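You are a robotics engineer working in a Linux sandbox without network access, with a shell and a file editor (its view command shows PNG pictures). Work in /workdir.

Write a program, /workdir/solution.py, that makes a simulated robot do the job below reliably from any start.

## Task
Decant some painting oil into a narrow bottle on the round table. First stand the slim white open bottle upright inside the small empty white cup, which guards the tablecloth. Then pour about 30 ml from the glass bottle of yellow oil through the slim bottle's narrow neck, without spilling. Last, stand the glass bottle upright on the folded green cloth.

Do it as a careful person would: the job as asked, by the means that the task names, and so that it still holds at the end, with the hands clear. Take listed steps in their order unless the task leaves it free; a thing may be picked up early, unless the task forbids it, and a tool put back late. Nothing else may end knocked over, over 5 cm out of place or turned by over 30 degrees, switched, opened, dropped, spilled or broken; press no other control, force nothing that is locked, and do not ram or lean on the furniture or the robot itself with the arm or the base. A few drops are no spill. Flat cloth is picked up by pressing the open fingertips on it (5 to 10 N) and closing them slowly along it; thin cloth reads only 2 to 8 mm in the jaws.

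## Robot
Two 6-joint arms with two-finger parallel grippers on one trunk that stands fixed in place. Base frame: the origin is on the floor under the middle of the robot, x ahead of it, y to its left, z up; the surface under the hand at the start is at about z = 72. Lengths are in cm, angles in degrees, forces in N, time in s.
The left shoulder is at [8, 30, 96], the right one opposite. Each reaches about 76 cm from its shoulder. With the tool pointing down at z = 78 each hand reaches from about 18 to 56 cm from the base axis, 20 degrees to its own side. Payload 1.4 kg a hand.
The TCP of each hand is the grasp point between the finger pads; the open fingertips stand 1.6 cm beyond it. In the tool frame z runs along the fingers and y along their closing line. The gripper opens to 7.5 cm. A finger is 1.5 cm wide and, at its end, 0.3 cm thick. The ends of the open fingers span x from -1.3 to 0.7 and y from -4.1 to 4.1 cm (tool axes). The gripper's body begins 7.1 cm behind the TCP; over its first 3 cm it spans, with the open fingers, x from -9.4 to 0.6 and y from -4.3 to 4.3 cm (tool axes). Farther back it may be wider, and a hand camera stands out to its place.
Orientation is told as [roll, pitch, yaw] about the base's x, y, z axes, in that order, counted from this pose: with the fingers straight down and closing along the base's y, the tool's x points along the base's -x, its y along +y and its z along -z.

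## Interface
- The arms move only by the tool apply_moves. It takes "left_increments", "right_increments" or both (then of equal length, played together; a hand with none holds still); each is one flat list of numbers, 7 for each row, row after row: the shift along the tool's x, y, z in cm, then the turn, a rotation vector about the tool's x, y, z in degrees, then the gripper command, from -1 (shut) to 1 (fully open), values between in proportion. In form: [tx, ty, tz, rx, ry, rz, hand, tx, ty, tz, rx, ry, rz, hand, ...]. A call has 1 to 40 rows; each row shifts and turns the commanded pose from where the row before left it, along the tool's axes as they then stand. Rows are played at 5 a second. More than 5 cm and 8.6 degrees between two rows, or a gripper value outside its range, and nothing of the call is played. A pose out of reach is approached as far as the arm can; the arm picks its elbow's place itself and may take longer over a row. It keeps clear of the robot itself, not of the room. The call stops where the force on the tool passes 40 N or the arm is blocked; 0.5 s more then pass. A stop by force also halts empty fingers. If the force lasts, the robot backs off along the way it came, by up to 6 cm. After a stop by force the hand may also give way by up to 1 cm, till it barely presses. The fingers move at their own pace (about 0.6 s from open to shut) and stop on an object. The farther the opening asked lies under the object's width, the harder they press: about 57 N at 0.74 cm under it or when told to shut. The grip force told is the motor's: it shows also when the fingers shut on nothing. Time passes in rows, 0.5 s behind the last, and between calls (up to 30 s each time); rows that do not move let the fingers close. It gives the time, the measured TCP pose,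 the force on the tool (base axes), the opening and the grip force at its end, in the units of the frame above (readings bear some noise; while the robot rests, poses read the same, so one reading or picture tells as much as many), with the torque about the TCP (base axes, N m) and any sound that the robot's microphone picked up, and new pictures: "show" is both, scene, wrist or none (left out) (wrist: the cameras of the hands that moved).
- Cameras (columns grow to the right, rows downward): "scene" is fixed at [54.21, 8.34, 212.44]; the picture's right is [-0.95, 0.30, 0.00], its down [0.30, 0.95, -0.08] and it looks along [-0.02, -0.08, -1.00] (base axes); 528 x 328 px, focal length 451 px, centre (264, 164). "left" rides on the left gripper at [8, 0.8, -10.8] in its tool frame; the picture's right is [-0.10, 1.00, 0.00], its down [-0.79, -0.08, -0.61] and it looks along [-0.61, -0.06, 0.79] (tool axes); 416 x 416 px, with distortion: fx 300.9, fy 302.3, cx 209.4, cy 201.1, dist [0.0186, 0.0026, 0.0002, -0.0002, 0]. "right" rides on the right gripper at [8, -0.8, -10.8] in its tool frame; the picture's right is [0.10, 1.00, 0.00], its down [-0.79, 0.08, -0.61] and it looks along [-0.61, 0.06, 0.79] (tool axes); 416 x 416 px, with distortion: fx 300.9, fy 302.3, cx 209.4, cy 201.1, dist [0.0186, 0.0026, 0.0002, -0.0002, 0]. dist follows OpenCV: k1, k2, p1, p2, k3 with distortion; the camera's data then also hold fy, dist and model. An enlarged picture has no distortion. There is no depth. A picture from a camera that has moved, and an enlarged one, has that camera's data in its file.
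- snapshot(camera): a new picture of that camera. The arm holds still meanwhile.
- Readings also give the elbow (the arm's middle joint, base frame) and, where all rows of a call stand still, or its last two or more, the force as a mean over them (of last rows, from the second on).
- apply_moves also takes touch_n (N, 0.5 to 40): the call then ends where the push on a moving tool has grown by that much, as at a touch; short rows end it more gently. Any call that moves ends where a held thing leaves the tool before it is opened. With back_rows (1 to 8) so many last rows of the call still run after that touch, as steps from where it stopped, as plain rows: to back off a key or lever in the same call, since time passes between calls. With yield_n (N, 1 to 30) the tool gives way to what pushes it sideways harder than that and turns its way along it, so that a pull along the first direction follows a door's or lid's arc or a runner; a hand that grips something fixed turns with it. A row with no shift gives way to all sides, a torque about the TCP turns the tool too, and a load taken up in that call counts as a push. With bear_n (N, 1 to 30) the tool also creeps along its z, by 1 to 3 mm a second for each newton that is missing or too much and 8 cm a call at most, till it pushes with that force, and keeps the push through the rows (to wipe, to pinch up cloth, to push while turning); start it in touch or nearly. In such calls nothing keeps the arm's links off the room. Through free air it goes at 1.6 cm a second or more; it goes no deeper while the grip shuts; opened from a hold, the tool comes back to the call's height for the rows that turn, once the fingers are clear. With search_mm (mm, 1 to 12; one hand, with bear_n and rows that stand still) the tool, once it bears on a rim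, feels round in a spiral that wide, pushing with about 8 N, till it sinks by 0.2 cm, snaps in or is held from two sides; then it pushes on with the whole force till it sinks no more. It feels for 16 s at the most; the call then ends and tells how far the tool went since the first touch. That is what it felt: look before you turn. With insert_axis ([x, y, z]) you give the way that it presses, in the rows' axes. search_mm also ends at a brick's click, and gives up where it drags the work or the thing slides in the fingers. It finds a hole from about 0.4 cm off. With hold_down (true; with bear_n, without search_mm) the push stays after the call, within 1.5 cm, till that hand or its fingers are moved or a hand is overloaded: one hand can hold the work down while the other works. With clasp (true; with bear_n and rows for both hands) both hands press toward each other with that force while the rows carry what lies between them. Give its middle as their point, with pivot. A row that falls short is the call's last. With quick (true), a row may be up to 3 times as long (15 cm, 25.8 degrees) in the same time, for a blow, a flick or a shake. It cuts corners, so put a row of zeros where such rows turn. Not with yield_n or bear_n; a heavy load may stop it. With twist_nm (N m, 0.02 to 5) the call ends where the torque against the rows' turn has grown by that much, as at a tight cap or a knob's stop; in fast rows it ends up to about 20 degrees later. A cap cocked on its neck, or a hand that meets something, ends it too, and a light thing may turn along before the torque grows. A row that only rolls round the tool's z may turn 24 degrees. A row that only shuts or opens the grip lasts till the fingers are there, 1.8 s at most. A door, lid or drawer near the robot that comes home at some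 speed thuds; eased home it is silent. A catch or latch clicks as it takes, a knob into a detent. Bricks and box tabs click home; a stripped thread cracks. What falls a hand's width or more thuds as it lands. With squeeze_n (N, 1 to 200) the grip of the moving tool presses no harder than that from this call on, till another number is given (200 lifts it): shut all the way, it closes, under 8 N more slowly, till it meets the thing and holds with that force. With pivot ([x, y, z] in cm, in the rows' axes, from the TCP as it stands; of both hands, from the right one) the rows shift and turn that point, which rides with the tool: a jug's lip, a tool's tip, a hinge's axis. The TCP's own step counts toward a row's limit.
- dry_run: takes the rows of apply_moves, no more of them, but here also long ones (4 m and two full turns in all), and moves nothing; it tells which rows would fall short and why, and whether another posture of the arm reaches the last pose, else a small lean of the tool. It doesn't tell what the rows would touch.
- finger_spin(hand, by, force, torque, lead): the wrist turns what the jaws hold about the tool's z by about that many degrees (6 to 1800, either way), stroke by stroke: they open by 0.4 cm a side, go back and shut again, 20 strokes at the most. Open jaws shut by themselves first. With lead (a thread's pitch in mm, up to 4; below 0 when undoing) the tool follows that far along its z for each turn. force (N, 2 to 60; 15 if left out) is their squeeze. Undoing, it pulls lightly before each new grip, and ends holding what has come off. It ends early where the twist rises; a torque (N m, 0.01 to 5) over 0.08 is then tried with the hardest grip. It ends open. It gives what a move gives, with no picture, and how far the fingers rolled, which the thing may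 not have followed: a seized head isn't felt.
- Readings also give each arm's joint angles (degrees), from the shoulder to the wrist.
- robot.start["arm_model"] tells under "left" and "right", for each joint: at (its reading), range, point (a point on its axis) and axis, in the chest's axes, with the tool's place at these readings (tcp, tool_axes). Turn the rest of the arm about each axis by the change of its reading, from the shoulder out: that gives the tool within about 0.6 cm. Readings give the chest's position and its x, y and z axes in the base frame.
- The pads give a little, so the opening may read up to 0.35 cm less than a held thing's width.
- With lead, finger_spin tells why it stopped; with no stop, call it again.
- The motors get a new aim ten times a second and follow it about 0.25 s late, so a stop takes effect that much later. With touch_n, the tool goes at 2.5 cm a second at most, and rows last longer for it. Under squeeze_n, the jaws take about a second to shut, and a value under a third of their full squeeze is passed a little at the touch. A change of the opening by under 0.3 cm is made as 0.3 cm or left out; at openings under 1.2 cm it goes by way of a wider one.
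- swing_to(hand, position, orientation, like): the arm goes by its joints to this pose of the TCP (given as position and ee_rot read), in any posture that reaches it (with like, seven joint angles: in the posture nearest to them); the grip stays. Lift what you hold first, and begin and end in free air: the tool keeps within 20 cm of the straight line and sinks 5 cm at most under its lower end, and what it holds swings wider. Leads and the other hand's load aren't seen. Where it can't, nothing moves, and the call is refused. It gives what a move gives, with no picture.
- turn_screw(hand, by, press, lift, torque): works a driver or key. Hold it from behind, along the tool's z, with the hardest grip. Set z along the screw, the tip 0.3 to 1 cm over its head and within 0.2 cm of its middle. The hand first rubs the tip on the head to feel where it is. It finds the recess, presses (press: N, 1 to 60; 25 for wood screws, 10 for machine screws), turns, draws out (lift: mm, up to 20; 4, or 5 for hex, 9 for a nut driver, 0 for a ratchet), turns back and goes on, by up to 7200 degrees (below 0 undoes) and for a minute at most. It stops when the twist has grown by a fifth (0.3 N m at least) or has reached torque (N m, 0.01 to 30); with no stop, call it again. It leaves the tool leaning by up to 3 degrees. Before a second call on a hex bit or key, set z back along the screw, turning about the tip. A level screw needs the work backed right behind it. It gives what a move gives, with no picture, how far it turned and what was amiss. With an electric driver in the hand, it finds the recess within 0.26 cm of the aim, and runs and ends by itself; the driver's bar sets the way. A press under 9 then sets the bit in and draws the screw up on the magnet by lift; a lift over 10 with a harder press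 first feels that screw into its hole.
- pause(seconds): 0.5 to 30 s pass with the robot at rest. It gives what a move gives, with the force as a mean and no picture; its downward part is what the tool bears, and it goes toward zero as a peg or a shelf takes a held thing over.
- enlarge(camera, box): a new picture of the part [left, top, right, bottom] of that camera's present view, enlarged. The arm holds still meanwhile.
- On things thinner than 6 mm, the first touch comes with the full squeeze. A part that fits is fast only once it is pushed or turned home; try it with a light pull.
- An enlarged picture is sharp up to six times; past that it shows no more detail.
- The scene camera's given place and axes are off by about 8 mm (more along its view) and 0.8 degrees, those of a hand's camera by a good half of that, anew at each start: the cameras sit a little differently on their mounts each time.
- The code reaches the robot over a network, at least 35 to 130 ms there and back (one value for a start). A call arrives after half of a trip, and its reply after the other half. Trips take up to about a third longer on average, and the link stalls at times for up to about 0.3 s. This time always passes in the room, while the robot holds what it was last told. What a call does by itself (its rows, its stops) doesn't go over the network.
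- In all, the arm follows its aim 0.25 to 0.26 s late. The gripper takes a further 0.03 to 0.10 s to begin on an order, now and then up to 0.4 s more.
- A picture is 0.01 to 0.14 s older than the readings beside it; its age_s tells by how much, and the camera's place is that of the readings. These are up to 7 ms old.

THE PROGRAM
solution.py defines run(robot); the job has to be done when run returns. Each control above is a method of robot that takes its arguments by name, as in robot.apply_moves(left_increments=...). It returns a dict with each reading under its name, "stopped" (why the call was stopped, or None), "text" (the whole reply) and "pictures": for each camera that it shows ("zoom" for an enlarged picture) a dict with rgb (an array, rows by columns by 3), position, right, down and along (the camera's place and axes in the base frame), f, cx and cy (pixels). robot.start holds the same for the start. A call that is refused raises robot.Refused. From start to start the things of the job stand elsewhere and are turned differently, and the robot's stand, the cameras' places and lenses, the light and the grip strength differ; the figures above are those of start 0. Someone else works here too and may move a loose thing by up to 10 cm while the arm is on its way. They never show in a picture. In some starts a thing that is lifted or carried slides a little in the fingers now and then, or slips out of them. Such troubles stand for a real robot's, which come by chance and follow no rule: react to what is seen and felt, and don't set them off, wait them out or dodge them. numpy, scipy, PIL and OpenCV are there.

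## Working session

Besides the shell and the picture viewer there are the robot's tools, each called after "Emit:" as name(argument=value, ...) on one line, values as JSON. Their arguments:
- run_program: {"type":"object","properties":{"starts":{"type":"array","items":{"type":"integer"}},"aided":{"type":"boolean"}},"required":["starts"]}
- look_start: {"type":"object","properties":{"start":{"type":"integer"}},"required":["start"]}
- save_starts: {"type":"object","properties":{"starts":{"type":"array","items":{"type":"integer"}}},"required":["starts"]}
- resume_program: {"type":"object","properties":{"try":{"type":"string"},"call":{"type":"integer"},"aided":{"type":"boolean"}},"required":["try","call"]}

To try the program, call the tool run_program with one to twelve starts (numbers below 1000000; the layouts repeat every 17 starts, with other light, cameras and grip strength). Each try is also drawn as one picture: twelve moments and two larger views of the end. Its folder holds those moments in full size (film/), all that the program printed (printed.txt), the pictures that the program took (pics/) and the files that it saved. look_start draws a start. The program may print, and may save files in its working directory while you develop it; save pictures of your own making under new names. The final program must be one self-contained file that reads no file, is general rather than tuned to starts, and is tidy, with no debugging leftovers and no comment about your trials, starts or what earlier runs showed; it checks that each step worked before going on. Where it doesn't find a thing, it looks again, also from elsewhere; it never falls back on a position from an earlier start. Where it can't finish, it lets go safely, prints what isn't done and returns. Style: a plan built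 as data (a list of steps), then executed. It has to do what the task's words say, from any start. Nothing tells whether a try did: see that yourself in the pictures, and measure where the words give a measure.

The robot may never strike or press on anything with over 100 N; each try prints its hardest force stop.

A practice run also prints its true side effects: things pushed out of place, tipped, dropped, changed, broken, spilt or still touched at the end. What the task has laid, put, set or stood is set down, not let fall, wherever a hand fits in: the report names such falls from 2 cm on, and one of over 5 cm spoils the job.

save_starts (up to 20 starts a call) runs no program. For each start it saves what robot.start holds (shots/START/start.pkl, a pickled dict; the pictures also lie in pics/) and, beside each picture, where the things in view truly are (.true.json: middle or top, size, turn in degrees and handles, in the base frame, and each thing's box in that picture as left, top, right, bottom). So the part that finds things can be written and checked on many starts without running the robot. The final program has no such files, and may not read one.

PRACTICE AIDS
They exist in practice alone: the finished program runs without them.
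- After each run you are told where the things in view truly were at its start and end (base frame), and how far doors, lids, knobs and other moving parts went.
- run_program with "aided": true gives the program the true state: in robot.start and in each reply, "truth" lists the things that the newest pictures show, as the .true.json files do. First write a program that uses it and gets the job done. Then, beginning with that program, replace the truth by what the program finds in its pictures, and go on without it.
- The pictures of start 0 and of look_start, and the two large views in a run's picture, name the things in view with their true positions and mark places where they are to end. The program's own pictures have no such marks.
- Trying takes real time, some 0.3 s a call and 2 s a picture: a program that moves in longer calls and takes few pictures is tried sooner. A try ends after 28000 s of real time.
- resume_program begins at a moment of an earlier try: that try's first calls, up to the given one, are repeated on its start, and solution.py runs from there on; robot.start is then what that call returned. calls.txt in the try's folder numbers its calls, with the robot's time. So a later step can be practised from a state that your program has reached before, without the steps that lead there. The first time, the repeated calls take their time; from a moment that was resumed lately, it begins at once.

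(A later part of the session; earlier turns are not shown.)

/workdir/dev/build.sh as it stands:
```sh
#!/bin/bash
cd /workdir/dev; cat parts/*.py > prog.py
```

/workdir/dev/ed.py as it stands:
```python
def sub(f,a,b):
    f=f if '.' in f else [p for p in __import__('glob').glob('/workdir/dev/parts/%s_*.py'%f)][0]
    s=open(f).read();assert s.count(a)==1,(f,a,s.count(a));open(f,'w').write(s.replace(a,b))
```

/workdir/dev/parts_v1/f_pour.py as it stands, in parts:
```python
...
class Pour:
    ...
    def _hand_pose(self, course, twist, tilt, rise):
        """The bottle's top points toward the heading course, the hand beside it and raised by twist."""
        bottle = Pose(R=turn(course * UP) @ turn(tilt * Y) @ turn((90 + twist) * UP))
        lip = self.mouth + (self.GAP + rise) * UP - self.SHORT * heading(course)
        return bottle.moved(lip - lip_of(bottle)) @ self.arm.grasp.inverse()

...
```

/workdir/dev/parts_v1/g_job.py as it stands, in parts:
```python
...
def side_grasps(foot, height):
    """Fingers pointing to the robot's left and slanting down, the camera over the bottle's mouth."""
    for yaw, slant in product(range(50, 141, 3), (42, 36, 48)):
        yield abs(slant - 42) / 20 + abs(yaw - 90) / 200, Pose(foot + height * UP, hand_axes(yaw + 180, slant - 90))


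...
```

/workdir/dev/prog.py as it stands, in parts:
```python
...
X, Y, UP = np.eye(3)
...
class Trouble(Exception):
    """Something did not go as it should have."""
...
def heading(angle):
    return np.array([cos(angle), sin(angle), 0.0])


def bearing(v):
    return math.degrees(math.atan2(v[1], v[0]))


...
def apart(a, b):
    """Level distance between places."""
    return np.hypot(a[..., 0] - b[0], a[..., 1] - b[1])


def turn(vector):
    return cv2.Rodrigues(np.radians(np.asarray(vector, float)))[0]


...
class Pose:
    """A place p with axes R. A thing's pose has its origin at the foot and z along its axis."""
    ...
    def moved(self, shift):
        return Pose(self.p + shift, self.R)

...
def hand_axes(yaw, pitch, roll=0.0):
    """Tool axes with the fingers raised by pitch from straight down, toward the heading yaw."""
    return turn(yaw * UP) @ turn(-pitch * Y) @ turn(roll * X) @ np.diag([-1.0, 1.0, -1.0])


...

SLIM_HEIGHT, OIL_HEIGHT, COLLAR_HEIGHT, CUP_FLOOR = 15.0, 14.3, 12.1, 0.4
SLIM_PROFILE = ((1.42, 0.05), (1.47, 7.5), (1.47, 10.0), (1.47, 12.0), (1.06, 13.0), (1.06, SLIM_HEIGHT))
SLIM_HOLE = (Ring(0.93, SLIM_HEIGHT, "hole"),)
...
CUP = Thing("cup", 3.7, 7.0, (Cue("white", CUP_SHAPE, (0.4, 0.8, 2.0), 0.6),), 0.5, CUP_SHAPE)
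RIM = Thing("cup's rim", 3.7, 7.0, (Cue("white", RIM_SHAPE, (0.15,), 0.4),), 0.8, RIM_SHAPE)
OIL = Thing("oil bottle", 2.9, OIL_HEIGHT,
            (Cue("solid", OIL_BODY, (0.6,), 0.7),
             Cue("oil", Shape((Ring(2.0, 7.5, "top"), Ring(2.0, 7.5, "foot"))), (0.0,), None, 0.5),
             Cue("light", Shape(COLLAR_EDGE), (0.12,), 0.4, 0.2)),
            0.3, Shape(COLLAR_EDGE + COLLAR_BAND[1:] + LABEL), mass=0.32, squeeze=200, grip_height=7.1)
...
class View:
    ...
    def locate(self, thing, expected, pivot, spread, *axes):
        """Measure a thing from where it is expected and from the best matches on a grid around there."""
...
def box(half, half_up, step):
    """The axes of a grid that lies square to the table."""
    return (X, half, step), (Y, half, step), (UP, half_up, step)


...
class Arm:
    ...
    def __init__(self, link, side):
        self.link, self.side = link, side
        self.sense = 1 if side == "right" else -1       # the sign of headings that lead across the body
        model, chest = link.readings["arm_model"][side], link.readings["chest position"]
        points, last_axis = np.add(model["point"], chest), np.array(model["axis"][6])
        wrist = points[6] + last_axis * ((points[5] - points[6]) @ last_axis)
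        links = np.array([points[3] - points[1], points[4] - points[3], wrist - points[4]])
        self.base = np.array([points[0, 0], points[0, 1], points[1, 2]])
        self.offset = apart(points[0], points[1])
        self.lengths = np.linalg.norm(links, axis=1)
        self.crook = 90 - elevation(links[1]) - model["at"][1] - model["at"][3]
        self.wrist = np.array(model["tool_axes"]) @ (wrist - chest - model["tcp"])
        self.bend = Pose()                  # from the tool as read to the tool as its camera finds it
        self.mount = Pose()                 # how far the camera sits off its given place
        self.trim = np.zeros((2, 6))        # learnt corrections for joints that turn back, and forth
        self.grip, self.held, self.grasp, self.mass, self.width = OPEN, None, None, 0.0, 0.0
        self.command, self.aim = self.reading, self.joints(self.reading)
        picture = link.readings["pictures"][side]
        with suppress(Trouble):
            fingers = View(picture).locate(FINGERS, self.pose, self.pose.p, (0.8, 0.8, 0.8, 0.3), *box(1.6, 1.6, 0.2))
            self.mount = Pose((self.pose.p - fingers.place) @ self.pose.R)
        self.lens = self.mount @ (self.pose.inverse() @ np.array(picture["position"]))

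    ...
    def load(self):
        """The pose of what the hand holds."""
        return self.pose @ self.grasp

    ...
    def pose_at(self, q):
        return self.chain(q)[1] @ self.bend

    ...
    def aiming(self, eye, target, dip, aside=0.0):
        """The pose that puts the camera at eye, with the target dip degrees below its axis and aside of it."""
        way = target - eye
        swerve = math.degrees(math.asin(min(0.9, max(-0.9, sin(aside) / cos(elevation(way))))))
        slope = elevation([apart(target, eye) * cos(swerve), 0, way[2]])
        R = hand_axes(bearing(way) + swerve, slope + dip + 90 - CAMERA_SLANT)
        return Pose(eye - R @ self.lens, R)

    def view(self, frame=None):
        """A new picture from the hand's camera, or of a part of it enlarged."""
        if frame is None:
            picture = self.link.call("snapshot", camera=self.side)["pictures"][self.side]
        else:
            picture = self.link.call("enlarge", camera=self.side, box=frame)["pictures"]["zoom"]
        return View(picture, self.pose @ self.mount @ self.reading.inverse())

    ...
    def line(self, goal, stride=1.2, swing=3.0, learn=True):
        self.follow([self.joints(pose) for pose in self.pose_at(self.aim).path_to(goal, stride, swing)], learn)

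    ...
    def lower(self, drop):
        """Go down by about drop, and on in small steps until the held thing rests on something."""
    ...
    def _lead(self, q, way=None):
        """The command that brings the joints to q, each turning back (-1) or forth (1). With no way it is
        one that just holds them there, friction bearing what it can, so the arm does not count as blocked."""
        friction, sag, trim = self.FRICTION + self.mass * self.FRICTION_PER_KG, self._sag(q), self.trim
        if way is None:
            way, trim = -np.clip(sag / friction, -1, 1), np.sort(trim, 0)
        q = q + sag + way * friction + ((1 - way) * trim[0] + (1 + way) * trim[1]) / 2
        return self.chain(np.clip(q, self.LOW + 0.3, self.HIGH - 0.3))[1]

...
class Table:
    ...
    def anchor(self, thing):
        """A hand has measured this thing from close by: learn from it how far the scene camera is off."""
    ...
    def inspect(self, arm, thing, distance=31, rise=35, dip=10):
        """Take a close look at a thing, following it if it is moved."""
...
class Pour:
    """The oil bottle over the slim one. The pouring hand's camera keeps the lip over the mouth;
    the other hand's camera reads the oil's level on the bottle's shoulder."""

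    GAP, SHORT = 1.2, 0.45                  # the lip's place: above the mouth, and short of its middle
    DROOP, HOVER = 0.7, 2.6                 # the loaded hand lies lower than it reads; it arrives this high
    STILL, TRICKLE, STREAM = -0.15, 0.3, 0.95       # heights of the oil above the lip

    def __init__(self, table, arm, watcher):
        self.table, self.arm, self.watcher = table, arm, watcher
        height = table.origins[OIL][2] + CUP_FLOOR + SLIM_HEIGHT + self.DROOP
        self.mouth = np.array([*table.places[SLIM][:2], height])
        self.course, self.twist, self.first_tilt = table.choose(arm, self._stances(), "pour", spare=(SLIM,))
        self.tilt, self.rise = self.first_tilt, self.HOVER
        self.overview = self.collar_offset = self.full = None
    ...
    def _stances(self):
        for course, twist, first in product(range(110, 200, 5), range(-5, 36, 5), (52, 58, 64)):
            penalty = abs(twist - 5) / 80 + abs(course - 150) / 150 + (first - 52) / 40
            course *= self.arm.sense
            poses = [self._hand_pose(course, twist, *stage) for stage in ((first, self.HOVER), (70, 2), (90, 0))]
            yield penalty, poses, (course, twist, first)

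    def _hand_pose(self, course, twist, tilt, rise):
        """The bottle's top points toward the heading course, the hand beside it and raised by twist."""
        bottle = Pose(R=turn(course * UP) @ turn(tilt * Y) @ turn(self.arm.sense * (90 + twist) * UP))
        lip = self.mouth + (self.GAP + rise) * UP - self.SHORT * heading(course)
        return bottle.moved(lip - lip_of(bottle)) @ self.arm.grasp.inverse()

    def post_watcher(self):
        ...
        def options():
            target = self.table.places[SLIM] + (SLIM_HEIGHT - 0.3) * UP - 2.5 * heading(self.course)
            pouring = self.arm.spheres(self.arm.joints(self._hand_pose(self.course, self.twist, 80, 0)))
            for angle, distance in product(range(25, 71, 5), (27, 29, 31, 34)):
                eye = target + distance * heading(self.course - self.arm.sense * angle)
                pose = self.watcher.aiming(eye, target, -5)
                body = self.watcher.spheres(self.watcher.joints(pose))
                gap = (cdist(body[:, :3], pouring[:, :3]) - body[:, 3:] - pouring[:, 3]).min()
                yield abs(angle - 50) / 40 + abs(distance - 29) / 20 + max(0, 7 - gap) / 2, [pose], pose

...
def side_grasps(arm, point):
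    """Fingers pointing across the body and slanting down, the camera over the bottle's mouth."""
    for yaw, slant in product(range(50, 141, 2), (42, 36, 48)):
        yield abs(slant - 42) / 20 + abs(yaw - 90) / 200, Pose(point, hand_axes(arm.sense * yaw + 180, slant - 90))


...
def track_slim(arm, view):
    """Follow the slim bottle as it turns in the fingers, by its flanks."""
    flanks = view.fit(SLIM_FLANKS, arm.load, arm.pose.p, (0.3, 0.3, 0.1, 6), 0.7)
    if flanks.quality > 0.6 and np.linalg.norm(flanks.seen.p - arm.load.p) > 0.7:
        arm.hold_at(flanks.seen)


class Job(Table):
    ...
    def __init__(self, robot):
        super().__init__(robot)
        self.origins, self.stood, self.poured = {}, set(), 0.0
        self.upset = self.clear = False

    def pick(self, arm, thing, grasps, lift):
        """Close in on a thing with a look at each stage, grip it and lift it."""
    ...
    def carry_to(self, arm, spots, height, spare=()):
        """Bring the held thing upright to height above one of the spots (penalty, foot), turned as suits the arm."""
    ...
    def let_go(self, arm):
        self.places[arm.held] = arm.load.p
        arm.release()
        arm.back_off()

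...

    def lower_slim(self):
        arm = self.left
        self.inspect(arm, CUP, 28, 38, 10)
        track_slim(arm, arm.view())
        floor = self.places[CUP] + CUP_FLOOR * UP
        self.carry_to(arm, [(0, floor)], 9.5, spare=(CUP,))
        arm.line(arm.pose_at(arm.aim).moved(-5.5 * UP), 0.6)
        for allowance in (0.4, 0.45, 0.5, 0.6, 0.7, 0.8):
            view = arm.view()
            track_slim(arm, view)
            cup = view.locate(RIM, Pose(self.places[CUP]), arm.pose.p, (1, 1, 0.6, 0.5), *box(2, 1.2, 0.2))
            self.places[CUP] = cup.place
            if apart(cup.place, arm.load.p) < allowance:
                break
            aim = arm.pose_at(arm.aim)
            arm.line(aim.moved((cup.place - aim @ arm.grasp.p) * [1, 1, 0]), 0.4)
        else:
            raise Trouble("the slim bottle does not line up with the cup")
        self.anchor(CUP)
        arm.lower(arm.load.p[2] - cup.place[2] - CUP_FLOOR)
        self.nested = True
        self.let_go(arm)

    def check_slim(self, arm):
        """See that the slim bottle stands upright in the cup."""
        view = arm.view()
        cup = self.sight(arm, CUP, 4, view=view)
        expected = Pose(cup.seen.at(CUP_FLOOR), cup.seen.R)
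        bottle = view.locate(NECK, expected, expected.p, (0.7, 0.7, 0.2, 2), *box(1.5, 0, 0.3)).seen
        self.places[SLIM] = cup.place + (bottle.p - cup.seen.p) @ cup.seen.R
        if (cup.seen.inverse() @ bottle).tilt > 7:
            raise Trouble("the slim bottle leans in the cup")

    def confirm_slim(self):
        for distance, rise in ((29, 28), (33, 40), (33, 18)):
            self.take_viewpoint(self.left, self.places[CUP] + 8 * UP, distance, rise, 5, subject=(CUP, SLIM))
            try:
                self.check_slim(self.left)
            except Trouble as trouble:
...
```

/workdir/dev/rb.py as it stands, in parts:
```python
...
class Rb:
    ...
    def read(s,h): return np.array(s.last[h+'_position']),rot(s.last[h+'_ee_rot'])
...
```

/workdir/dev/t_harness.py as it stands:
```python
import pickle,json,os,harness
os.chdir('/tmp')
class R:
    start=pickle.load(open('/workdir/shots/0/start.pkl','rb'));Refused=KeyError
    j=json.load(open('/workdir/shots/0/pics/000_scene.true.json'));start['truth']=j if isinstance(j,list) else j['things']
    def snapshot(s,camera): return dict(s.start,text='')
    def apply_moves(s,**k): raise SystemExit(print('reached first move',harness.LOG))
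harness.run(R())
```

```bash
cd /workdir/dev; cat > /tmp/e.py <<'EOF'
from ed import sub
sub('d','''        self.sense = 1 if side == "right" else -1       # the sign of headings that lead across the body
''','')
sub('f','''            penalty = abs(twist - 5) / 80 + abs(course - 150) / 150 + (first - 52) / 40
            course *= self.arm.sense
            poses = [self._hand_pose(course, twist, *stage) for stage in ((first, self.HOVER), (70, 2), (90, 0))]
            yield penalty, poses, (course, twist, first)
''','''            poses = [self._hand_pose(course, twist, *stage) for stage in ((first, self.HOVER), (70, 2), (90, 0))]
            yield abs(twist - 5) / 80 + abs(course - 150) / 150 + (first - 52) / 40, poses, (course, twist, first)
''')
sub('f','turn(self.arm.sense * (90 + twist) * UP))','turn((90 + twist) * UP))')
sub('f','''                eye = target + distance * heading(self.course - self.arm.sense * angle)
                pose = self.watcher.aiming(eye, target, -5)
''','''                pose = self.watcher.aiming(target + distance * heading(self.course - angle), target, -5)
''')
sub('g','''    """Fingers pointing across the body and slanting down, the camera over the bottle's mouth."""''','''    """Fingers pointing to the robot's left and slanting down, the camera over the bottle's mouth."""''')
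sub('g','hand_axes(arm.sense * yaw + 180, slant - 90)','hand_axes(yaw + 180, slant - 90)')
sub('d','-np.clip(sag / friction, -1, 1)','-np.clip(sag / 2.2, -1, 1)')
sub('d','''        one that just holds them there, friction bearing what it can, so the arm does not count as blocked."""''','''        one that just holds them there, friction helping the loaded ones, so the arm does not count as blocked."""''')
sub('f','GAP, SHORT = 1.2, 0.45 ','GAP, SHORT = 1.35, 0.45')
s=open('parts/g_job.py').read()
a=s.index('    def lower_slim(self):');b=s.index('    def check_slim(self')
s=s[:a]+'''    def lower_slim(self):
        arm = self.left
        self.inspect(arm, CUP, 28, 38, 10)
        track_slim(arm, arm.view())
        self.carry_to(arm, [(0, self.places[CUP] + CUP_FLOOR * UP)], 9.5, spare=(CUP,))
        arm.line(arm.pose_at(arm.aim).moved(-5.5 * UP), 0.6)
        self.centre_in_cup(arm)
        self.anchor(CUP)
        self.draw_cup_nearer(arm)
        arm.lower(arm.load.p[2] - self.places[CUP][2] - CUP_FLOOR)
        self.nested = True
        self.let_go(arm)

    def centre_in_cup(self, arm):
        for allowance in (0.4, 0.45, 0.5, 0.6, 0.7, 0.8):
            view = arm.view()
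            track_slim(arm, view)
            cup = view.locate(RIM, Pose(self.places[CUP]), arm.pose.p, (1, 1, 0.6, 0.5), *box(2, 1.2, 0.2))
            self.places[CUP] = cup.place
            if apart(cup.place, arm.load.p) < allowance:
                return
            arm.line(arm.over(cup.place), 0.4)
        raise Trouble("the slim bottle does not line up with the cup")

    def draw_cup_nearer(self, arm):
        """If the cup stands too far off to pour into, slide it a little with the slim bottle's foot."""
        cup, way = self.places[CUP], heading(bearing(self.right.base - self.places[CUP]))
        length = min(apart(cup, self.right.base) - Pour.REACH, self.leeway)
        if length > 0.8 and apart(cup + length * way, self.places[OIL]) > CUP.radius + OIL.radius + 3:
            self.leeway -= length
            down = (cup[2] + CUP_FLOOR + 1.1 - arm.load.p[2]) * UP
            start, end = arm.over(cup), arm.over(cup + length * way)
            for pose in (start.moved(down), end.moved(down + CUP_PLAY * way), end):
                arm.line(pose, 0.3)
            self.places[CUP] = cup + length * way
            self.centre_in_cup(arm)

'''+s[b:]
open('parts/g_job.py','w').write(s)
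sub('g','''        self.upset = self.clear = False
''','''        self.upset = self.clear = False
        self.leeway = 3.5           # how far the cup may still be shifted
''')
sub('d','''    def view(self, frame=None):''','''    def over(self, place):
        """The pose aimed at, shifted level so that the held thing's foot is over a place."""
        pose = self.pose_at(self.aim)
        return pose.moved((place - pose @ self.grasp.p) * [1, 1, 0])

    def view(self, frame=None):''')
sub('b','SLIM_HEIGHT, OIL_HEIGHT, COLLAR_HEIGHT, CUP_FLOOR = 15.0, 14.3, 12.1, 0.4\n','SLIM_HEIGHT, OIL_HEIGHT, COLLAR_HEIGHT = 15.0, 14.3, 12.1\nCUP_FLOOR, CUP_PLAY = 0.4, 1.3      # the floor\'s height, and the room around the slim bottle\'s foot on it\n')
sub('f','''    STILL, TRICKLE, STREAM''','''    REACH = 70.0                            # the farthest that the mouth should be from the shoulder
    STILL, TRICKLE, STREAM''')
EOF
PYTHONPATH=. python /tmp/e.py; ./build.sh; python t_harness.py | cut -c1-100; grep -n "GAP, SHORT" -A4 prog.py; python - <<'EOF'
import json
d=json.load(open('/workdir/shots/10/pics/000_scene.true.json'));d=d if isinstance(d,list) else d['things']
for t in d:
    if 'mixing' in t['name']: print(t)
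EOF
```

```text
reached first move ['0 t0   see FINGERS sc 0.97 q 0.99 (0.19 0.99) d [ 0.42  0.52 -0.37] lean [ 0. -
953:    GAP, SHORT = 1.35, 0.45                 # the lip's place: above the mouth, and short of its middle
954-    DROOP, HOVER = 0.7, 2.6                 # the loaded hand lies lower than it reads; it arrives this high
955-    REACH = 70.0                            # the farthest that the mouth should be from the shoulder
956-    STILL, TRICKLE, STREAM = -0.15, 0.3, 0.95       # heights of the oil above the lip
957-
{'name': 'mixing cup', 'top': [61.1, 17.5, 72.4], 'size': [4.1, 4.1], 'yaw': 125.0}
{'name': 'mixing cup', 'centre': [61.1, 17.5, 75.5], 'size': [7.4, 7.2, 7.0], 'yaw': 125.0, 'tilt': 0, 'foot_top_z': [72.0, 79.0], 'box': [195, 218, 226, 250]}
```

Emit:
run_program(starts=[112,135,128], aided=true)

```text
start 112: the program ran to its end; ended at 231 s after 135 calls; force stops 0; side effects: none; picture: runs/035_start112/film.png
truly, at the start (base frame, cm): empty varnish bottle middle [64.2, 6.5, 79.5], turned -136.0 degrees; mixing cup top [61.1, 17.5, 72.4], turned 125.0 degrees; linseed oil bottle middle [45.4, 2.7, 79.1], turned -47.0 degrees; folded cleaning cloth middle [62.2, -19.8, 73.0], turned 130.0 degrees; water tub middle [53.9, -44.8, 78.2], turned -153.0 degrees; mixing cup middle [61.1, 17.5, 75.5], turned 125.0 degrees; white bottle cap middle [37.5, -2.1, 73.1], turned -135.0 degrees; paint tube middle [68.8, -34.4, 72.7], turned 130.0 degrees; paint tube middle [70.3, -36.1, 72.7], turned 130.0 degrees; tube cap middle [72.4, -31.4, 73.1], turned 130.0 degrees; paint tube middle [71.9, -37.9, 72.7], turned 130.0 degrees; tube cap middle [73.9, -33.1, 73.1], turned 130.0 degrees; paint tube middle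 [73.2, -39.8, 72.7], turned 130.0 degrees; tube cap middle [75.5, -34.9, 73.1], turned 130.0 degrees; red brush pot middle [77.3, 26.7, 77.0], turned -135.0 degrees; paint tube middle [75.0, -41.4, 72.7], turned 130.0 degrees
truly, at the end (base frame, cm): empty varnish bottle middle [59.8, 16.5, 79.9], turned -126.0 degrees; mixing cup top [59.5, 16.4, 72.4], turned 128.0 degrees; linseed oil bottle middle [61.3, -19.7, 81.2], turned -76.0 degrees; folded cleaning cloth middle [62.2, -19.8, 73.0], turned 130.0 degrees; water tub middle [53.9, -44.8, 78.2], turned -153.0 degrees; mixing cup middle [59.5, 16.4, 75.5], turned 128.0 degrees; white bottle cap middle [37.5, -2.1, 73.1], turned -135.0 degrees
truly, parts that move: charcoal box tray slides from 0 (shut) to 82 (open) mm: 0 at the start, 0 to 0 on the way, 0 at the end
done, with about 28 ml poured

start 135: the program ran to its end; ended at 355 s after 187 calls; force stops 0; side effects: none; picture: runs/035_start135/film.png
truly, at the start (base frame, cm): empty varnish bottle middle [60.2, 6.1, 79.5], turned 34.0 degrees; mixing cup top [64.5, 14.3, 72.4], turned 139.0 degrees; linseed oil bottle middle [49.0, 3.5, 79.1], turned -112.0 degrees; folded cleaning cloth middle [54.6, -16.7, 73.0], turned -169.0 degrees; water tub middle [53.9, -44.8, 78.2], turned -153.0 degrees; white bottle cap middle [37.5, -2.1, 73.1], turned -135.0 degrees; mixing cup middle [64.5, 14.3, 75.5], turned 139.0 degrees; paint tube middle [68.8, -34.4, 72.7], turned 130.0 degrees; paint tube middle [70.3, -36.1, 72.7], turned 130.0 degrees; tube cap middle [72.4, -31.4, 73.1], turned 130.0 degrees; paint tube middle [71.9, -37.9, 72.7], turned 130.0 degrees; tube cap middle [73.9, -33.1, 73.1], turned 130.0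 degrees; narrow white paintbrush middle [76.3, 25.2, 79.2], turned -157.0 degrees; paint tube middle [73.2, -39.8, 72.7], turned 130.0 degrees; tube cap middle [75.5, -34.9, 73.1], turned 130.0 degrees; red brush pot middle [77.3, 26.7, 77.0], turned -135.0 degrees
truly, at the end (base frame, cm): empty varnish bottle middle [62.4, 12.7, 79.9], turned 12.0 degrees; mixing cup top [62.3, 12.9, 72.4], turned 134.0 degrees; linseed oil bottle middle [54.9, -15.2, 81.2], turned -129.0 degrees; folded cleaning cloth middle [54.6, -16.7, 73.0], turned -169.0 degrees; water tub middle [53.9, -44.8, 78.2], turned -153.0 degrees; white bottle cap middle [37.5, -2.1, 73.1], turned -135.0 degrees; mixing cup middle [62.3, 12.9, 75.5], turned 134.0 degrees
setback: the slim bottle is not where it was expected
setback: the slim bottle is not where it was expected
setback: the slim bottle is not where it was expected
setback: the slim bottle is not where it was expected
done, with about 29 ml poured

start 128: the program ran to its end; ended at 223 s after 132 calls; force stops 0; side effects: none; picture: runs/035_start128/film.png
truly, at the start (base frame, cm): empty varnish bottle middle [56.9, 4.6, 79.5], turned -118.0 degrees; mixing cup top [66.8, 6.7, 72.4], turned -153.0 degrees; linseed oil bottle middle [58.5, -5.9, 79.1], turned -107.0 degrees; folded cleaning cloth middle [62.6, -26.0, 73.0], turned 180.0 degrees; white bottle cap middle [37.5, -9.2, 73.1], turned -135.0 degrees; water tub middle [53.9, -51.9, 78.2], turned -153.0 degrees; paint tube middle [68.8, -41.5, 72.7], turned 130.0 degrees; tube cap middle [72.4, -38.4, 73.1], turned 130.0 degrees; paint tube middle [70.3, -43.2, 72.7], turned 130.0 degrees; mixing cup middle [66.8, 6.7, 75.5], turned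 -153.0 degrees; tube cap middle [73.9, -40.2, 73.1], turned 130.0 degrees; paint tube middle [71.9, -45.0, 72.7], turned 130.0 degrees; narrow white paintbrush middle [76.3, 18.2, 79.2], turned -157.0 degrees; wide orange flat paintbrush middle [79.6, 25.2, 83.9], turned -107.0 degrees; tube cap middle [75.5, -41.9, 73.1], turned 130.0 degrees; red brush pot middle [77.3, 19.7, 77.0], turned -135.0 degrees
truly, at the end (base frame, cm): empty varnish bottle middle [67.5, 6.8, 79.9], turned -114.0 degrees; mixing cup top [66.8, 6.7, 72.4], turned -153.0 degrees; linseed oil bottle middle [62.5, -25.4, 81.2], turned -123.0 degrees; folded cleaning cloth middle [62.6, -26.0, 73.0], turned 180.0 degrees; white bottle cap middle [37.5, -9.2, 73.1], turned -135.0 degrees; water tub middle [53.9, -51.9, 78.2], turned -153.0 degrees
truly, parts that move: charcoal box tray slides from 0 (shut) to 82 (open) mm: 0 at the start, 0 to 0 on the way, 0 at the end
done, with about 29 ml poured
```

```bash
cd /workdir; python dev/brief.py 035 2>&1 | cut -c1-260; awk '$1<=62' runs/035_start135/trace.txt | grep -v "inhand" | cut -c1-200 | head -60
```

```text
===== 035_start112 135 t231 155 10 64 grips 2.94@10.5 5.67@7.0
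   22 t61 MOVED mixing cup [61.1 17.5 75.5] -> [59.5 16.4 75.5] tilt 0
   121 t202 CLOTH changed 0 green 199 true [  1.   -0.3 -15.7]
   130 t213 CLOTH changed 0 green 185 true [ 0.9 -0.1 -8.2]
   q FINGERS 0.99@0/0.98 SLIM 0.88@10/0.44 CUP 0.89@38/0.78 RIM 1.00@20/1.00 NECK 0.84@67/0.10 OIL 0.78@46/0.50 COLLAR 0.83@95/0.74 BAND 0.83@105/0.70
   rest j4 max 5.0 norm max 5.3 mean 3.9
   V 63:192 68:191 71:191 72:189 73:189 75:186 77:184 78:182 78:180 79:177 80:177 80:174 80:170 81:161 82:160 72:164 74:163 75:160 77:162 maxhead 0.50
   gap [-0.47  0.09  1.51] min [-0.67 -0.04  1.27] max [-0.23  0.21  1.76] true-own [-0.06  0.17  0.13 -1.77] first [1.39 0.48 4.92]
===== 035_start128 132 t223 150 5 64 grips 2.93@10.3 5.74@7.2
   121 t198 CLOTH changed 0 green 151 true [  0.2  -0.4 -15.1]
   127 t206 CLOTH changed 0 green 130 true [ 0.1 -0.6 -8.2]
   q FINGERS 0.98@0/0.93 SLIM 0.82@6/0.50 CUP 0.87@34/0.79 RIM 0.99@21/1.00 NECK 0.73@79/0.24 OIL 0.87@42/0.52 COLLAR 0.71@109/0.57 BAND 0.86@58/0.74
   rest j4 max 4.3 norm max 4.6 mean 3.8
   V 63:173 68:175 72:173 73:174 76:174 77:172 78:171 80:170 81:167 81:164 82:157 82:155 83:152 82:150 83:148 84:142 73:147 76:144 77:146 79:143 maxhead 0.54
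   gap [-0.34  0.09  1.48] min [-0.47 -0.02  0.61] max [-0.23  0.32  2.16] true-own [ 0.07  0.07  0.18 -0.82] first [0.5  0.07 3.98]
===== 035_start135 187 t355 150 10 64 grips 2.92@10.6 5.71@7.4
   8 t24 ## setback: the slim bottle is not where it was expected
   21 t56 ## setback: the slim bottle is not where it was expected
   33 t85 ## setback: the slim bottle is not where it was expected
   45 t114 ## setback: the slim bottle is not where it was expected
   71 t183 MOVED mixing cup [64.5 14.3 75.5] -> [63.5 13.3 75.5] tilt 0
   72 t186 MOVED mixing cup [63.5 13.3 75.5] -> [62.3 12.9 75.5] tilt 0
   176 t330 CLOTH changed 0 green 179 true [  0.4  -0.9 -14.2]
   182 t338 CLOTH changed 0 green 165 true [ 0.  -0.9 -8.4]
   183 t340 MOVED linseed oil bottle [ 54.6 -15.8  81.4] -> [ 54.9 -15.2  81.2] tilt 0
   q FINGERS 0.99@0/0.97 SLIM 0.37@21/0.27 CUP 0.86@103/0.79 RIM 0.85@67/1.00 NECK 0.78@116/0.10 OIL 0.73@92/0.38 COLLAR 0.74@150/0.34 BAND 0.79@160/0.56
   rest j4 max 4.9 norm max 5.2 mean 4.0
   V 63:182 69:187 71:187 73:187 74:184 76:184 77:183 78:182 79:182 79:174 80:172 80:169 81:165 81:162 81:161 81:161 82:158 82:156 72:161 74:158 75:159 77:157 maxhead 0.51
   gap [-0.36 -0.22  1.53] min [-0.58 -0.43  1.23] max [-0.2   0.08  2.11] true-own [ 0.08 -0.24  0.21 -0.27] first [ 0.45 -0.07  3.46]
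0 t0   see FINGERS sc 1.00 q 1.00 (1.00 1.00) d [0.34 0.03 0.31] lean [-0. -0. -0.] 
0 t0 mount left [ 0.34 -0.03  0.31]
0 t0   see FINGERS sc 0.97 q 0.99 (0.08 0.99) d [-0.06 -0.8   0.19] lean [ 0. -0. -0.] 
0 t0 mount right [-0.06  0.8   0.2 ]
0 t0 ## find the things
1 t0 KEYS snapshot False False None
1 t0 survey 0.71 0.84 0.76 0.87 oil  [50.  3.]e[-1.   0.5] cup [65.5 13.5]e[-1.   0.8] slim [61.5  5.5]e[-1.3  0.6] gree [ 55.5 -17.5]e[-0.9  0.8]
1 t0 ## pick up the slim bottle
2 t14 KEYS apply_moves True True [0.7, -0.1, 0.0]
2 t14 l 13 at [49.2 10.3 92.4] err [ 0.    0.1  -0.08] dq [ 0.1  0.2 -0.2  0.3  0.1 -0.1] sl 27 op 7.51
3 t14 watch 0.51 0.84 0.77 0.88 oil  [50.  3.]e[-1.   0.5] cup [65.5 13.5]e[-1.   0.8] slim [61.5  5.5]e[-1.3  0.6] gree [ 55.5 -17.5]e[-0.9  0.8]
4 t14   see SLIM sc 0.76 q 0.98 (0.54 0.98) d [-2.94  0.48  0.79] lean [-2.3 -5.4 -0. ] true-place [ 1.64  0.12 -0.79]
5 t21 l 15 at [51.6  5.2 90.4] err [ 0.07 -0.09  0.29] dq [-0.  -0.3 -0.1 -0.1 -0.1  0. ] sl 35 op 7.51
6 t21   see SLIM sc 0.72 q 0.75 (0.14 0.75 0.75 0.81 0.81) d [-0.25 -0.66  1.09] lean [-0.6 -0.1 -0. ] true-place [ 1.89  0.77 -1.88]
7 t24 l 4 at [54.6  5.  87.5] err [-0.16 -0.09 -0.11] dq [-0.2 -0.   0.4 -0.2  0.3 -0.4] sl 32 op 7.51
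8 t24   see SLIM sc 0.55 q 0.53 (0.50 0.53 0.51 0.51 0.51) d [ 0.37  0.18 -0.13] lean [0.1 0.2 0. ] true-place [ 1.52  0.59 -1.76]
8 t24 ## setback: the slim bottle is not where it was expected
8 t24 ## free the hands after a setback
9 t27 l 9 at [52.5  5.  97.4] err [-0.16  0.18 -0.37] dq [ 0.1 -0.   0.6  0.  -0.1  0.2] sl 27 op 7.51
10 t32 l 19 at [30.9 33.  99. ] err [-0.12 -0.05 -0.05] dq [-0.1 -0.3  0.4 -0.2  0.2 -0.3] sl 15 op 7.51
11 t36 r 11 at [ 30.8 -32.9  99. ] err [-0.16  0.08 -0.05] dq [ 0.1 -0.1  0.3  0.1  0.2 -0.1] sl 10 op 7.51
11 t36 ## find the things
12 t36 survey 0.76 oil  [50.  3.]e[-1.   0.5] cup [65.5 13.5]e[-1.   0.8] slim [61.5  5.5]e[-1.3  0.6] gree [ 55.5 -17.5]e[-0.9  0.8]
12 t36 ## pick up the slim bottle
13 t43 l 15 at [49.4 10.2 92.7] err [ 0.16 -0.01  0.24] dq [-0.  -0.2 -0.1 -0.3  0.2  0.1] sl 32 op 7.51
14 t43 watch 0.57 0.84 0.77 0.88 oil  [50.  3.]e[-1.   0.5] cup [65.5 13.5]e[-1.   0.8] slim [61.5  5.5]e[-1.3  0.6] gree [ 55.5 -17.5]e[-0.9  0.8]
15 t43   see SLIM sc 0.68 q 0.97 (0.53 0.97) d [-3.15  0.63  0.73] lean [ 0.4 -1.  -0. ] true-place [ 1.85 -0.03 -0.73]
16 t50 l 15 at [51.4  5.4 89.9] err [ 0.09 -0.07 -0.08] dq [ 0.   0.3 -0.4  0.1 -0.   0.1] sl 35 op 7.51
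17 t50   see SLIM sc 0.69 q 0.77 (0.12 0.77 0.81 0.81 0.77) d [-0.2 -0.8  0.7] lean [-1.   0.4 -0. ] true-place [ 2.06  0.77 -1.44]
18 t54 l 4 at [54.8  5.  87.2] err [ 0.15 -0.09  0.02] dq [ 0.   0.3 -0.4  0.  -0.1  0. ] sl 33 op 7.51
19 t54   see SLIM sc 0.59 q 0.57 (0.56 0.57 0.54 0.55 0.57) d [ 0.51  0.03 -0.42] lean [ 0.3  0.2 -0. ] true-place [ 1.55  0.74 -1.02]
20 t56 l 5 at [58.8  5.1 83.6] err [ 0.15 -0.25  0.43] dq [-0.1 -0.3 -0.3 -0.  -0.3 -0. ] sl 28 op 7.51
21 t56   see SLIM sc 0.38 q 0.37 (0.36 0.27 0.30 0.12 0.37) d [-0.6   0.06  0.16] lean [0.1 0.  0. ] true-place [ 2.14  0.68 -1.18]
21 t56 ## setback: the slim bottle is not where it was expected
21 t56 ## free the hands after a setback
22 t60 l 9 at [56.5  5.3 92.8] err [-0.04  0.11 -0.56] dq [ 0.1  0.5  0.2 -0.1 -0.   0.3] sl 26 op 7.51
23 t64 l 18 at [30.8 33.  99.2] err [-0.23 -0.02  0.15] dq [-0.  -0.3 -0.1  0.6  0.1 -0.2] sl 15 op 7.51
23 t64 ## find the things
24 t64 survey 0.76 oil  [50.  3.]e[-1.   0.5] cup [65.5 13.5]e[-1.   0.8] slim [61.5  5.5]e[-1.3  0.6] gree [ 55.5 -17.5]e[-0.9  0.8]
24 t64 ## pick up the slim bottle
25 t72 l 15 at [49.1 10.1 92.5] err [-0.07 -0.06  0.02] dq [-0.2 -0.2  0.3 -0.3  0.2 -0. ] sl 32 op 7.51
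26 t72 watch 0.55 0.85 0.77 0.88 oil  [50.  3.]e[-1.   0.5] cup [65.5 13.5]e[-1.   0.8] slim [61.5  5.5]e[-1.3  0.6] gree [ 55.5 -17.5]e[-0.9  0.8]
27 t72   see SLIM sc 0.72 q 0.98 (0.53 0.98) d [-3.17  0.65  0.72] lean [ 0.2 -1.  -0. ] true-place [ 1.87 -0.05 -0.72]
28 t79 l 15 at [51.3  5.6 89.8] err [ 0.01  0.11 -0.22] dq [ 0.1  0.3 -0.1  0.2 -0.  -0.1] sl 36 op 7.51
29 t79   see SLIM sc 0.67 q 0.79 (0.15 0.79 0.78 0.74 0.74) d [-0.11 -0.76  0.01] lean [-1.1  0.8 -0. ] true-place [ 1.98  0.71 -0.73]
30 t82 l 5 at [54.7  5.  86.5] err [-0.01 -0.05  0.  ] dq [-0.1 -0.   0.1 -0.2  0.1  0.1] sl 33 op 7.51
31 t82   see SLIM sc 0.63 q 0.62 (0.62 0.52 0.62 0.17 0.62) d [ 0.6   0.08 -0.15] lean [0.1 0.  0. ] true-place [ 1.38  0.64 -0.58]
32 t85 l 5 at [58.9  5.4 82.9] err [ 0.12 -0.02  0.13] dq [ 0.1 -0.1 -0.1 -0.2 -0.2  0. ] sl 28 op 7.51
33 t85   see SLIM sc 0.27 q 0.48 (0.48 0.40 0.34 0.12 0.11) d [0.52 0.17 0.17] lean [-0.  0. -0.] true-place [ 0.87  0.47 -0.75]
33 t85 ## setback: the slim bottle is not where it was expected
33 t85 ## free the hands after a setback
34 t88 l 9 at [56.8  5.5 92.3] err [ 0.08  0.18 -0.56] dq [ 0.3  0.5  0.3 -0.4 -0.4  0.3] sl 26 op 7.51
35 t93 l 18 at [30.8 33.  99.1] err [-0.2  -0.01  0.09] dq [-0.2 -0.3  0.1  0.3  0.3 -0.1] sl 15 op 7.51
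35 t93 ## find the things
36 t93 survey 0.75 oil  [50.  3.]e[-1.   0.5] cup [65.5 13.5]e[-1.   0.8] slim [61.5  5.5]e[-1.3  0.6] gree [ 55.5 -17.5]e[-0.9  0.8]
36 t93 ## pick up the slim bottle
37 t100 l 15 at [49.3 10.  92.6] err [ 0.11 -0.19  0.09] dq [-0.2  0.1 -0.2 -0.3  0.2 -0.1] sl 32 op 7.51
38 t100 watch 0.54 0.84 0.76 0.88 oil  [50.  3.]e[-1.   0.5] cup [65.5 13.5]e[-1.   0.8] slim [61.5  5.5]e[-1.3  0.6] gree [ 55.5 -17.5]e[-0.9  0.8]
39 t100   see SLIM sc 0.76 q 0.96 (0.53 0.96) d [-3.24  0.63  0.75] lean [ 0.4 -1.4 -0. ] true-place [ 1.94 -0.03 -0.75]
40 t108 l 16 at [51.2  5.5 90. ] err [-0.03  0.07  0.02] dq [ 0.1 -0.1  0.   0.2 -0.1 -0.1] sl 36 op 7.51
```

```bash
cd /workdir/dev; cat multi.py; python multi.py 4 1 035/135=4,6,8,19,21,33,44,56; for s in 112 135; do echo == $s; awk '/STANCE/{f=1} /stand the oil/{f=0} f' ../runs/035_start$s/trace.txt | grep "GAP\| r [0-9]* at\|AIM" | sed -E 's/ +/ /g; s/GAP.*lead [0-9.]+//; s/F \[[^]]*\]//; s/t[0-9]+//g; s/at \[[^]]*\]//; s/op.*//; s/sag \[[^]]*\]//; s/AIM.*true//; s/err \[[^]]*\]//' | awk '/ q \[/{printf "\n"} {printf "%s", $0}' | sed -E 's/ +/ /g' | cut -c1-170; done
```

```text
"""multi.py cols scale RUN:n[,n..] ...   (prefix r to rerun locate)"""
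import sys
from replay import *
ims=[]
for a in sys.argv[3:]:
    run,ns=a.lstrip('r').split('=');R=load(run.replace('/','_start'))
    for r in select(R,ns.split(',')):
        if a[0]=='r': redo(r)
        ims.append(draw(r,float(sys.argv[2])*(416/528 if r['pic']['rgb'].shape[1]==528 else 1)))
sheet(ims,int(sys.argv[1]))
== 112

59 q [ 0. -1. -0.9 -1.4 1.5 0.2] trim [ 0.1 -0.2 -0.6] [ 0.1 -0.2 -0.6] 
60 q [-0. -0.8 -1.6 -4.5 0.2 0.2] trim [ 0.1 -0.2 -0.6] [ 0.1 -0.2 -0.6] 60 r 48 dq [ 0.1 0.1 0.6 0.7 -0. 0.4] sl 10 61 [1.39 0.48 4.92] tilt 61
63 q [ 0.2 -1.1 -1.4 -3.9 0. 0.5] trim [ 0. -0.4 -1. ] [ 0. -0.6 -0.8] 63 r 5 dq [-0.1 0.4 0.2 -0.2 0.1 -0. ] sl 7 64 [-0.59 0.51 1.49] tilt 67
66 q [ 0. -0.7 -1.7 -4. 0.2 0.7] trim [-0.1 -0.5 -0.9] [-0.2 -0.7 -0.8] 66 r 2 dq [ 0.1 -0.2 0.4 -0.1 -0.1 -0.2] sl 6 67 [-0.49 0.2 1.44] tilt 69
69 q [ 0.2 -0.8 -1.7 -3.8 -0.2 0.6] trim [ 0. -0.6 -0.9] [-0.1 -0.9 -0.8] 69 r 2 dq [-0.1 0. 0.3 -0.3 0.3 -0. ] sl 6 70 [-0.56 0.19 1.42] tilt 70
72 q [ 0.2 -1.1 -1.4 -4.3 0.1 0.5] trim [ 0. -0.6 -0.7] [-0.1 -1.1 -0.7] 72 r 1 dq [-0.1 0.3 -0.1 0.3 -0.1 0.1] sl 6 73 [-0.67 0.17 1.09] tilt 7175 [-0.67 0.17 1.09] tilt
76 q [ 0.1 -1. -1.5 -4.1 -0.1 0.5] trim [-0.2 -0.6 -0.8] [-0.2 -1. -0.8] 76 r 2 dq [ 0. 0. -0. 0. 0.1 -0. ] sl 7 77 [-0.71 0.18 1.32] tilt 74
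79 q [-0. -0.9 -1.8 -4. 0.4 0.5] trim [-0.2 -0.6 -0.9] [-0.2 -1. -0.8] 79 r 2 dq [ 0.2 -0.1 0.3 -0.2 -0.4 0. ] sl 8 80 [-0.3 -0.01 1.49] tilt 75
82 q [ 0. -0.7 -2.4 -3.5 0. 0.6] trim [-0.1 -0.7 -0.8] [-0.2 -1.2 -0.7] 82 r 1 dq [ 0. -0.2 0.8 -0.7 0.2 -0. ] sl 8 83 [-0.33 0.14 1.27] tilt 76
85 q [ 0.1 -0.5 -2.2 -3.5 0.1 0.7] trim [-0. -0.9 -0.4] [-0.2 -1.7 -0.5] 85 r 1 dq [-0.1 -0.4 0.2 -0.2 0. -0.1] sl 8 86 [-0.54 0.12 1.64] tilt 77
88 q [ 0.1 -0.7 -1.9 -3.7 0.1 0.5] trim [ 0.2 -0.9 -0.2] [-0.1 -1.7 -0.5] 88 r 1 dq [-0. 0.1 -0.1 0. 0. 0.1] sl 8 89 [-0.59 0.21 1.44] tilt 77
91 q [ 0. -0.9 -1.3 -3.9 -0. 0.7] trim [ 0.2 -0.9 -0.2] [-0.1 -1.6 -0.5] 91 r 1 dq [ 0. 0.3 -0.6 0.3 0.1 -0.2] sl 8 92 [-0.63 0.11 1.51] tilt 78
94 q [-0.1 -0.9 -1.6 -3.9 0. 0.5] trim [ 0.1 -0.9 -0.4] [-0.3 -1.6 -0.5] 94 r 1 dq [ 0.1 0.1 -0.3 0.1 -0. 0.1] sl 8 95 [-0.63 0.1 1.51] tilt 78
97 q [-0. -1.1 -1.3 -4.3 0.2 0.4] trim [ 0. -0.8 -0.5] [-0.3 -1.5 -0.6] 97 r 1 dq [ 0. 0.3 -0.5 0.4 -0.2 0.2] sl 9 98 [-0.67 0.14 1.49] tilt 79
100 q [-0.2 -1.7 -0.2 -5. 0.1 0.6] trim [-0.2 -0.7 -0.7] [-0.4 -1.2 -0.7] 100 r 1 dq [ 0.2 0.7 -1.4 0.9 0. -0.1] sl 9 101 [-0.23 -0.04 1.49] tilt 79
103 q [-0.1 -1.3 -1. -4.4 0.1 0.6] trim [-0.6 -0.4 -1.2] [-0.6 -0.6 -1. ] 103 r 1 dq [ 0. -0.1 -0.2 -0. -0. -0. ] sl 9 104 [-0.27 0.03 1.76] tilt 80
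106 q [ 0. -0.6 -1.4 -3.7 -0. 0.6] trim [-0.5 -0.3 -1.2] [-0.6 -0.4 -1. ] 106 r 5 dq [-0.1 -0.7 0.3 -0.6 0.2 -0.1] sl 7 
109 q [ 0. -0.5 -2. -3.7 0. 0.5] trim [-0.3 -0.5 -1.1] [-0.2 -0.5 -0.6] 109 r 2 dq [-0.1 -0.4 0.7 -0.3 0.1 0.1] sl 7 110 [-0.74 0.39 1.67] tilt 72
112 q [ 0.1 -1. -0.8 -4.1 -0.2 0.5] trim [-0.1 -0.7 -0.9] [-0. -0.9 -0.5] 112 r 2 dq [-0.1 0.2 -0.8 0.2 0.3 0.1] sl 8 113 [-0.62 0.24 1.72] tilt 74
115 q [-0.2 -0.9 -0.9 -3.9 0.2 0.6] trim [-0.2 -0.5 -1. ] [-0.1 -0.5 -0.6] 115 r 1 dq [ 0.2 0.1 -0.4 -0.1 -0.3 -0.1] sl 8 116 [-0.3 0.03 1.69] tilt 75
118 q [ 0.1 -1.8 -0.9 -4. -0. 0.6] trim [-0.2 -0.4 -1. ] [-0.1 -0.2 -0.6] 118 r 8 dq [-0.2 0.9 -0.2 0.2 0.1 -0.1] sl 4 
== 135

105 q [-0.2 -1. -0.8 -1. 1.8 -0.1] trim [ 0. -0.2 0.2] [ 0.5 -0.5 -0.1] 
106 q [-0.2 -1.3 -0.6 -4.6 0.3 0.3] trim [ 0. -0.2 0.2] [ 0.5 -0.5 -0.1] 106 r 54 dq [ 0.1 0.9 -0.5 1.5 -0.3 0. ] sl 12 107 [ 0.45 -0.07 3.46] tilt 64
109 q [ 0. -1.1 -1. -4.2 -0.1 0.4] trim [-0.2 -0. -0.4] [-0.1 -0.2 -0.4] 109 r 5 dq [-0.1 0.2 0.1 0.5 0.3 -0.1] sl 15 110 [-0.57 0.29 1.54] tilt 69
112 q [ 0.1 -1. -0.9 -3.7 -0.1 0.4] trim [-0.3 -0.1 -0.7] [-0.2 -0.3 -0.6] 112 r 2 dq [-0.1 0. -0. -0.2 0.1 -0. ] sl 15 113 [-0.63 0.12 1.67] tilt 72
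115 q [-0.2 -1.3 -0.8 -4.1 0.4 0.3] trim [-0.3 -0.1 -0.5] [-0.2 -0.3 -0.5] 115 r 2 dq [ 0.2 0.3 -0.1 0.2 -0.5 0.1] sl 16 116 [-0.34 -0.01 1.14] tilt 73
118 q [-0.3 -1.3 -0.9 -4. 0.3 0.4] trim [-0.4 -0. -0.6] [-0.4 -0.2 -0.5] 118 r 1 dq [ 0.2 0.1 0.1 -0. -0.1 -0.1] sl 16 119 [-0.28 -0.04 1.32] tilt 74121 [-0.28 -0.04 1.32
122 q [-0.1 -1.5 -0.4 -4.4 0.3 0.3] trim [-0.5 -0. -0.6] [-0.4 -0.3 -0.5] 122 r 2 dq [-0.1 0.3 -0.4 0.4 -0.1 0.1] sl 16 123 [-0.47 -0.09 1.24] tilt 77
125 q [-0. -0.6 -2. -3.7 0.1 0.5] trim [-0.7 0.1 -0.8] [-0.5 -0. -0.7] 125 r 1 dq [-0.2 -0.7 1.3 -0.4 0.1 -0.2] sl 16 126 [-0.2 0.08 1.51] tilt 78
128 q [-0.1 -0.8 -1.7 -3.9 0.3 0.4] trim [-0.2 -0.2 -0.6] [-0.3 -0.6 -0.5] 128 r 1 dq [ 0. -0.2 0.6 -0.2 -0.1 0. ] sl 16 129 [-0.29 0.03 1.41] tilt 78
131 q [-0.1 -1. -0.5 -4.2 0.2 0.2] trim [-0.2 -0.5 -0.5] [-0.2 -0.8 -0.5] 131 r 1 dq [-0. 0.1 -0.9 0.3 -0. 0.2] sl 16 132 [-0.58 -0.24 2.11] tilt 78
134 q [-0.1 -1.1 -0.7 -4.3 0.1 0.4] trim [-0.2 -0. -0.6] [-0.3 -0.5 -0.6] 134 r 1 dq [-0. 0.1 -0.2 0.3 0.2 -0.2] sl 16 135 [-0.44 -0.27 1.49] tilt 79
137 q [-0.1 -1.1 -0.6 -4.7 -0. 0.4] trim [-0.2 0. -0.8] [-0.3 -0.4 -0.6] 137 r 1 dq [ 0.1 0.1 -0.3 0.5 0.2 -0.1] sl 16 138 [-0.3 -0.29 1.59] tilt 79
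140 q [-0.1 -1.3 -0.1 -4.6 0.4 0.3] trim [-0.3 0.1 -1.1] [-0.4 -0.2 -0.8] 140 r 1 dq [-0. 0.3 -0.6 0.3 -0.3 0.1] sl 16 141 [-0.53 -0.38 1.56] tilt 80
143 q [-0.1 -1.3 -0.1 -4.2 0.1 0.5] trim [-0.3 0.3 -1.3] [-0.4 0.1 -0.9] 143 r 1 dq [-0. 0.3 -0.4 -0.2 0.1 -0.1] sl 16 144 [-0.34 -0.43 1.63] tilt 81
146 q [-0.1 -1.5 -0.1 -4.9 -0. 0.5] trim [-0.4 0.4 -1.2] [-0.4 0.4 -0.9] 146 r 1 dq [ 0. 0.3 -0.3 0.6 0.2 -0.1] sl 16 147 [-0.3 -0.3 1.26] tilt 80
149 q [-0.2 -1.3 -0.9 -3.7 0.2 0.5] trim [-0.6 0.5 -1.4] [-0.5 0.6 -1.2] 149 r 1 dq [ 0. -0. 0.7 -1. -0. -0.1] sl 16 150 [-0.27 -0.17 1.33] tilt 81
152 q [-0.1 -1.4 -1.1 -3.7 0.2 0.5] trim [-0.6 0.3 -0.8] [-0.5 0.2 -0.9] 152 r 1 dq [ 0. 0.1 0.5 -0.6 -0.1 -0. ] sl 16 153 [-0.27 -0.19 1.23] tilt 81
155 q [ 0.1 -1.2 -1. -3.8 -0.1 0.4] trim [-0.6 -0. -0.6] [-0.5 -0. -0.5] 155 r 1 dq [-0.2 -0.1 0.3 -0.2 0.3 0.1] sl 16 156 [-0.35 -0.23 1.53] tilt 81
158 q [-0.1 -1.2 -0.7 -4.1 0.2 0.5] trim [-0.5 -0.2 -0.6] [-0.5 -0.1 -0.5] 158 r 1 dq [ 0.1 -0. -0.2 0.1 -0.2 -0.1] sl 16 159 [-0.49 -0.2 1.73] tilt 81
161 q [-0.1 -1.2 -0.4 -4.1 0.3 0.7] trim [-0.5 -0. -0.6] [-0.5 -0. -0.6] 161 r 5 dq [ 0. -0.1 -0.4 0.1 -0.1 -0.2] sl 15 
164 q [-0.2 -1.3 -0.8 -3.4 0.2 0.3] trim [-0.5 0.2 -0.7] [-0.4 0.1 -0.7] 164 r 2 dq [ 0.1 0.1 0.3 -0.7 -0.1 0.2] sl 15 165 [-0.26 -0.25 1.42] tilt 74
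167 q [-0.1 -1.6 -1. -3.9 0.1 0.4] trim [-0.6 0.1 -0.3] [-0.5 -0. -0.5] 167 r 2 dq [0. 0.3 0.3 0.2 0.1 0.1] sl 16 168 [-0.26 -0.06 0.79] tilt 75
170 q [-0.1 -0.9 -1.3 -3.4 -0.1 0.4] trim [-0.8 0. -0.4] [-0.6 -0.2 -0.5] 170 r 1 dq [-0. -0.5 0.5 -0.5 0.2 0. ] sl 16 171 [-0.23 -0.23 1.84] tilt 77
173 q [-0.1 -1. -0.7 -3.9 0.3 0.5] trim [-0.5 0. -0.1] [-0.4 -0.2 -0.4] 173 r 8 dq [ 0. -0.2 -0.1 0.5 -0.2 -0.1] sl 12 
```

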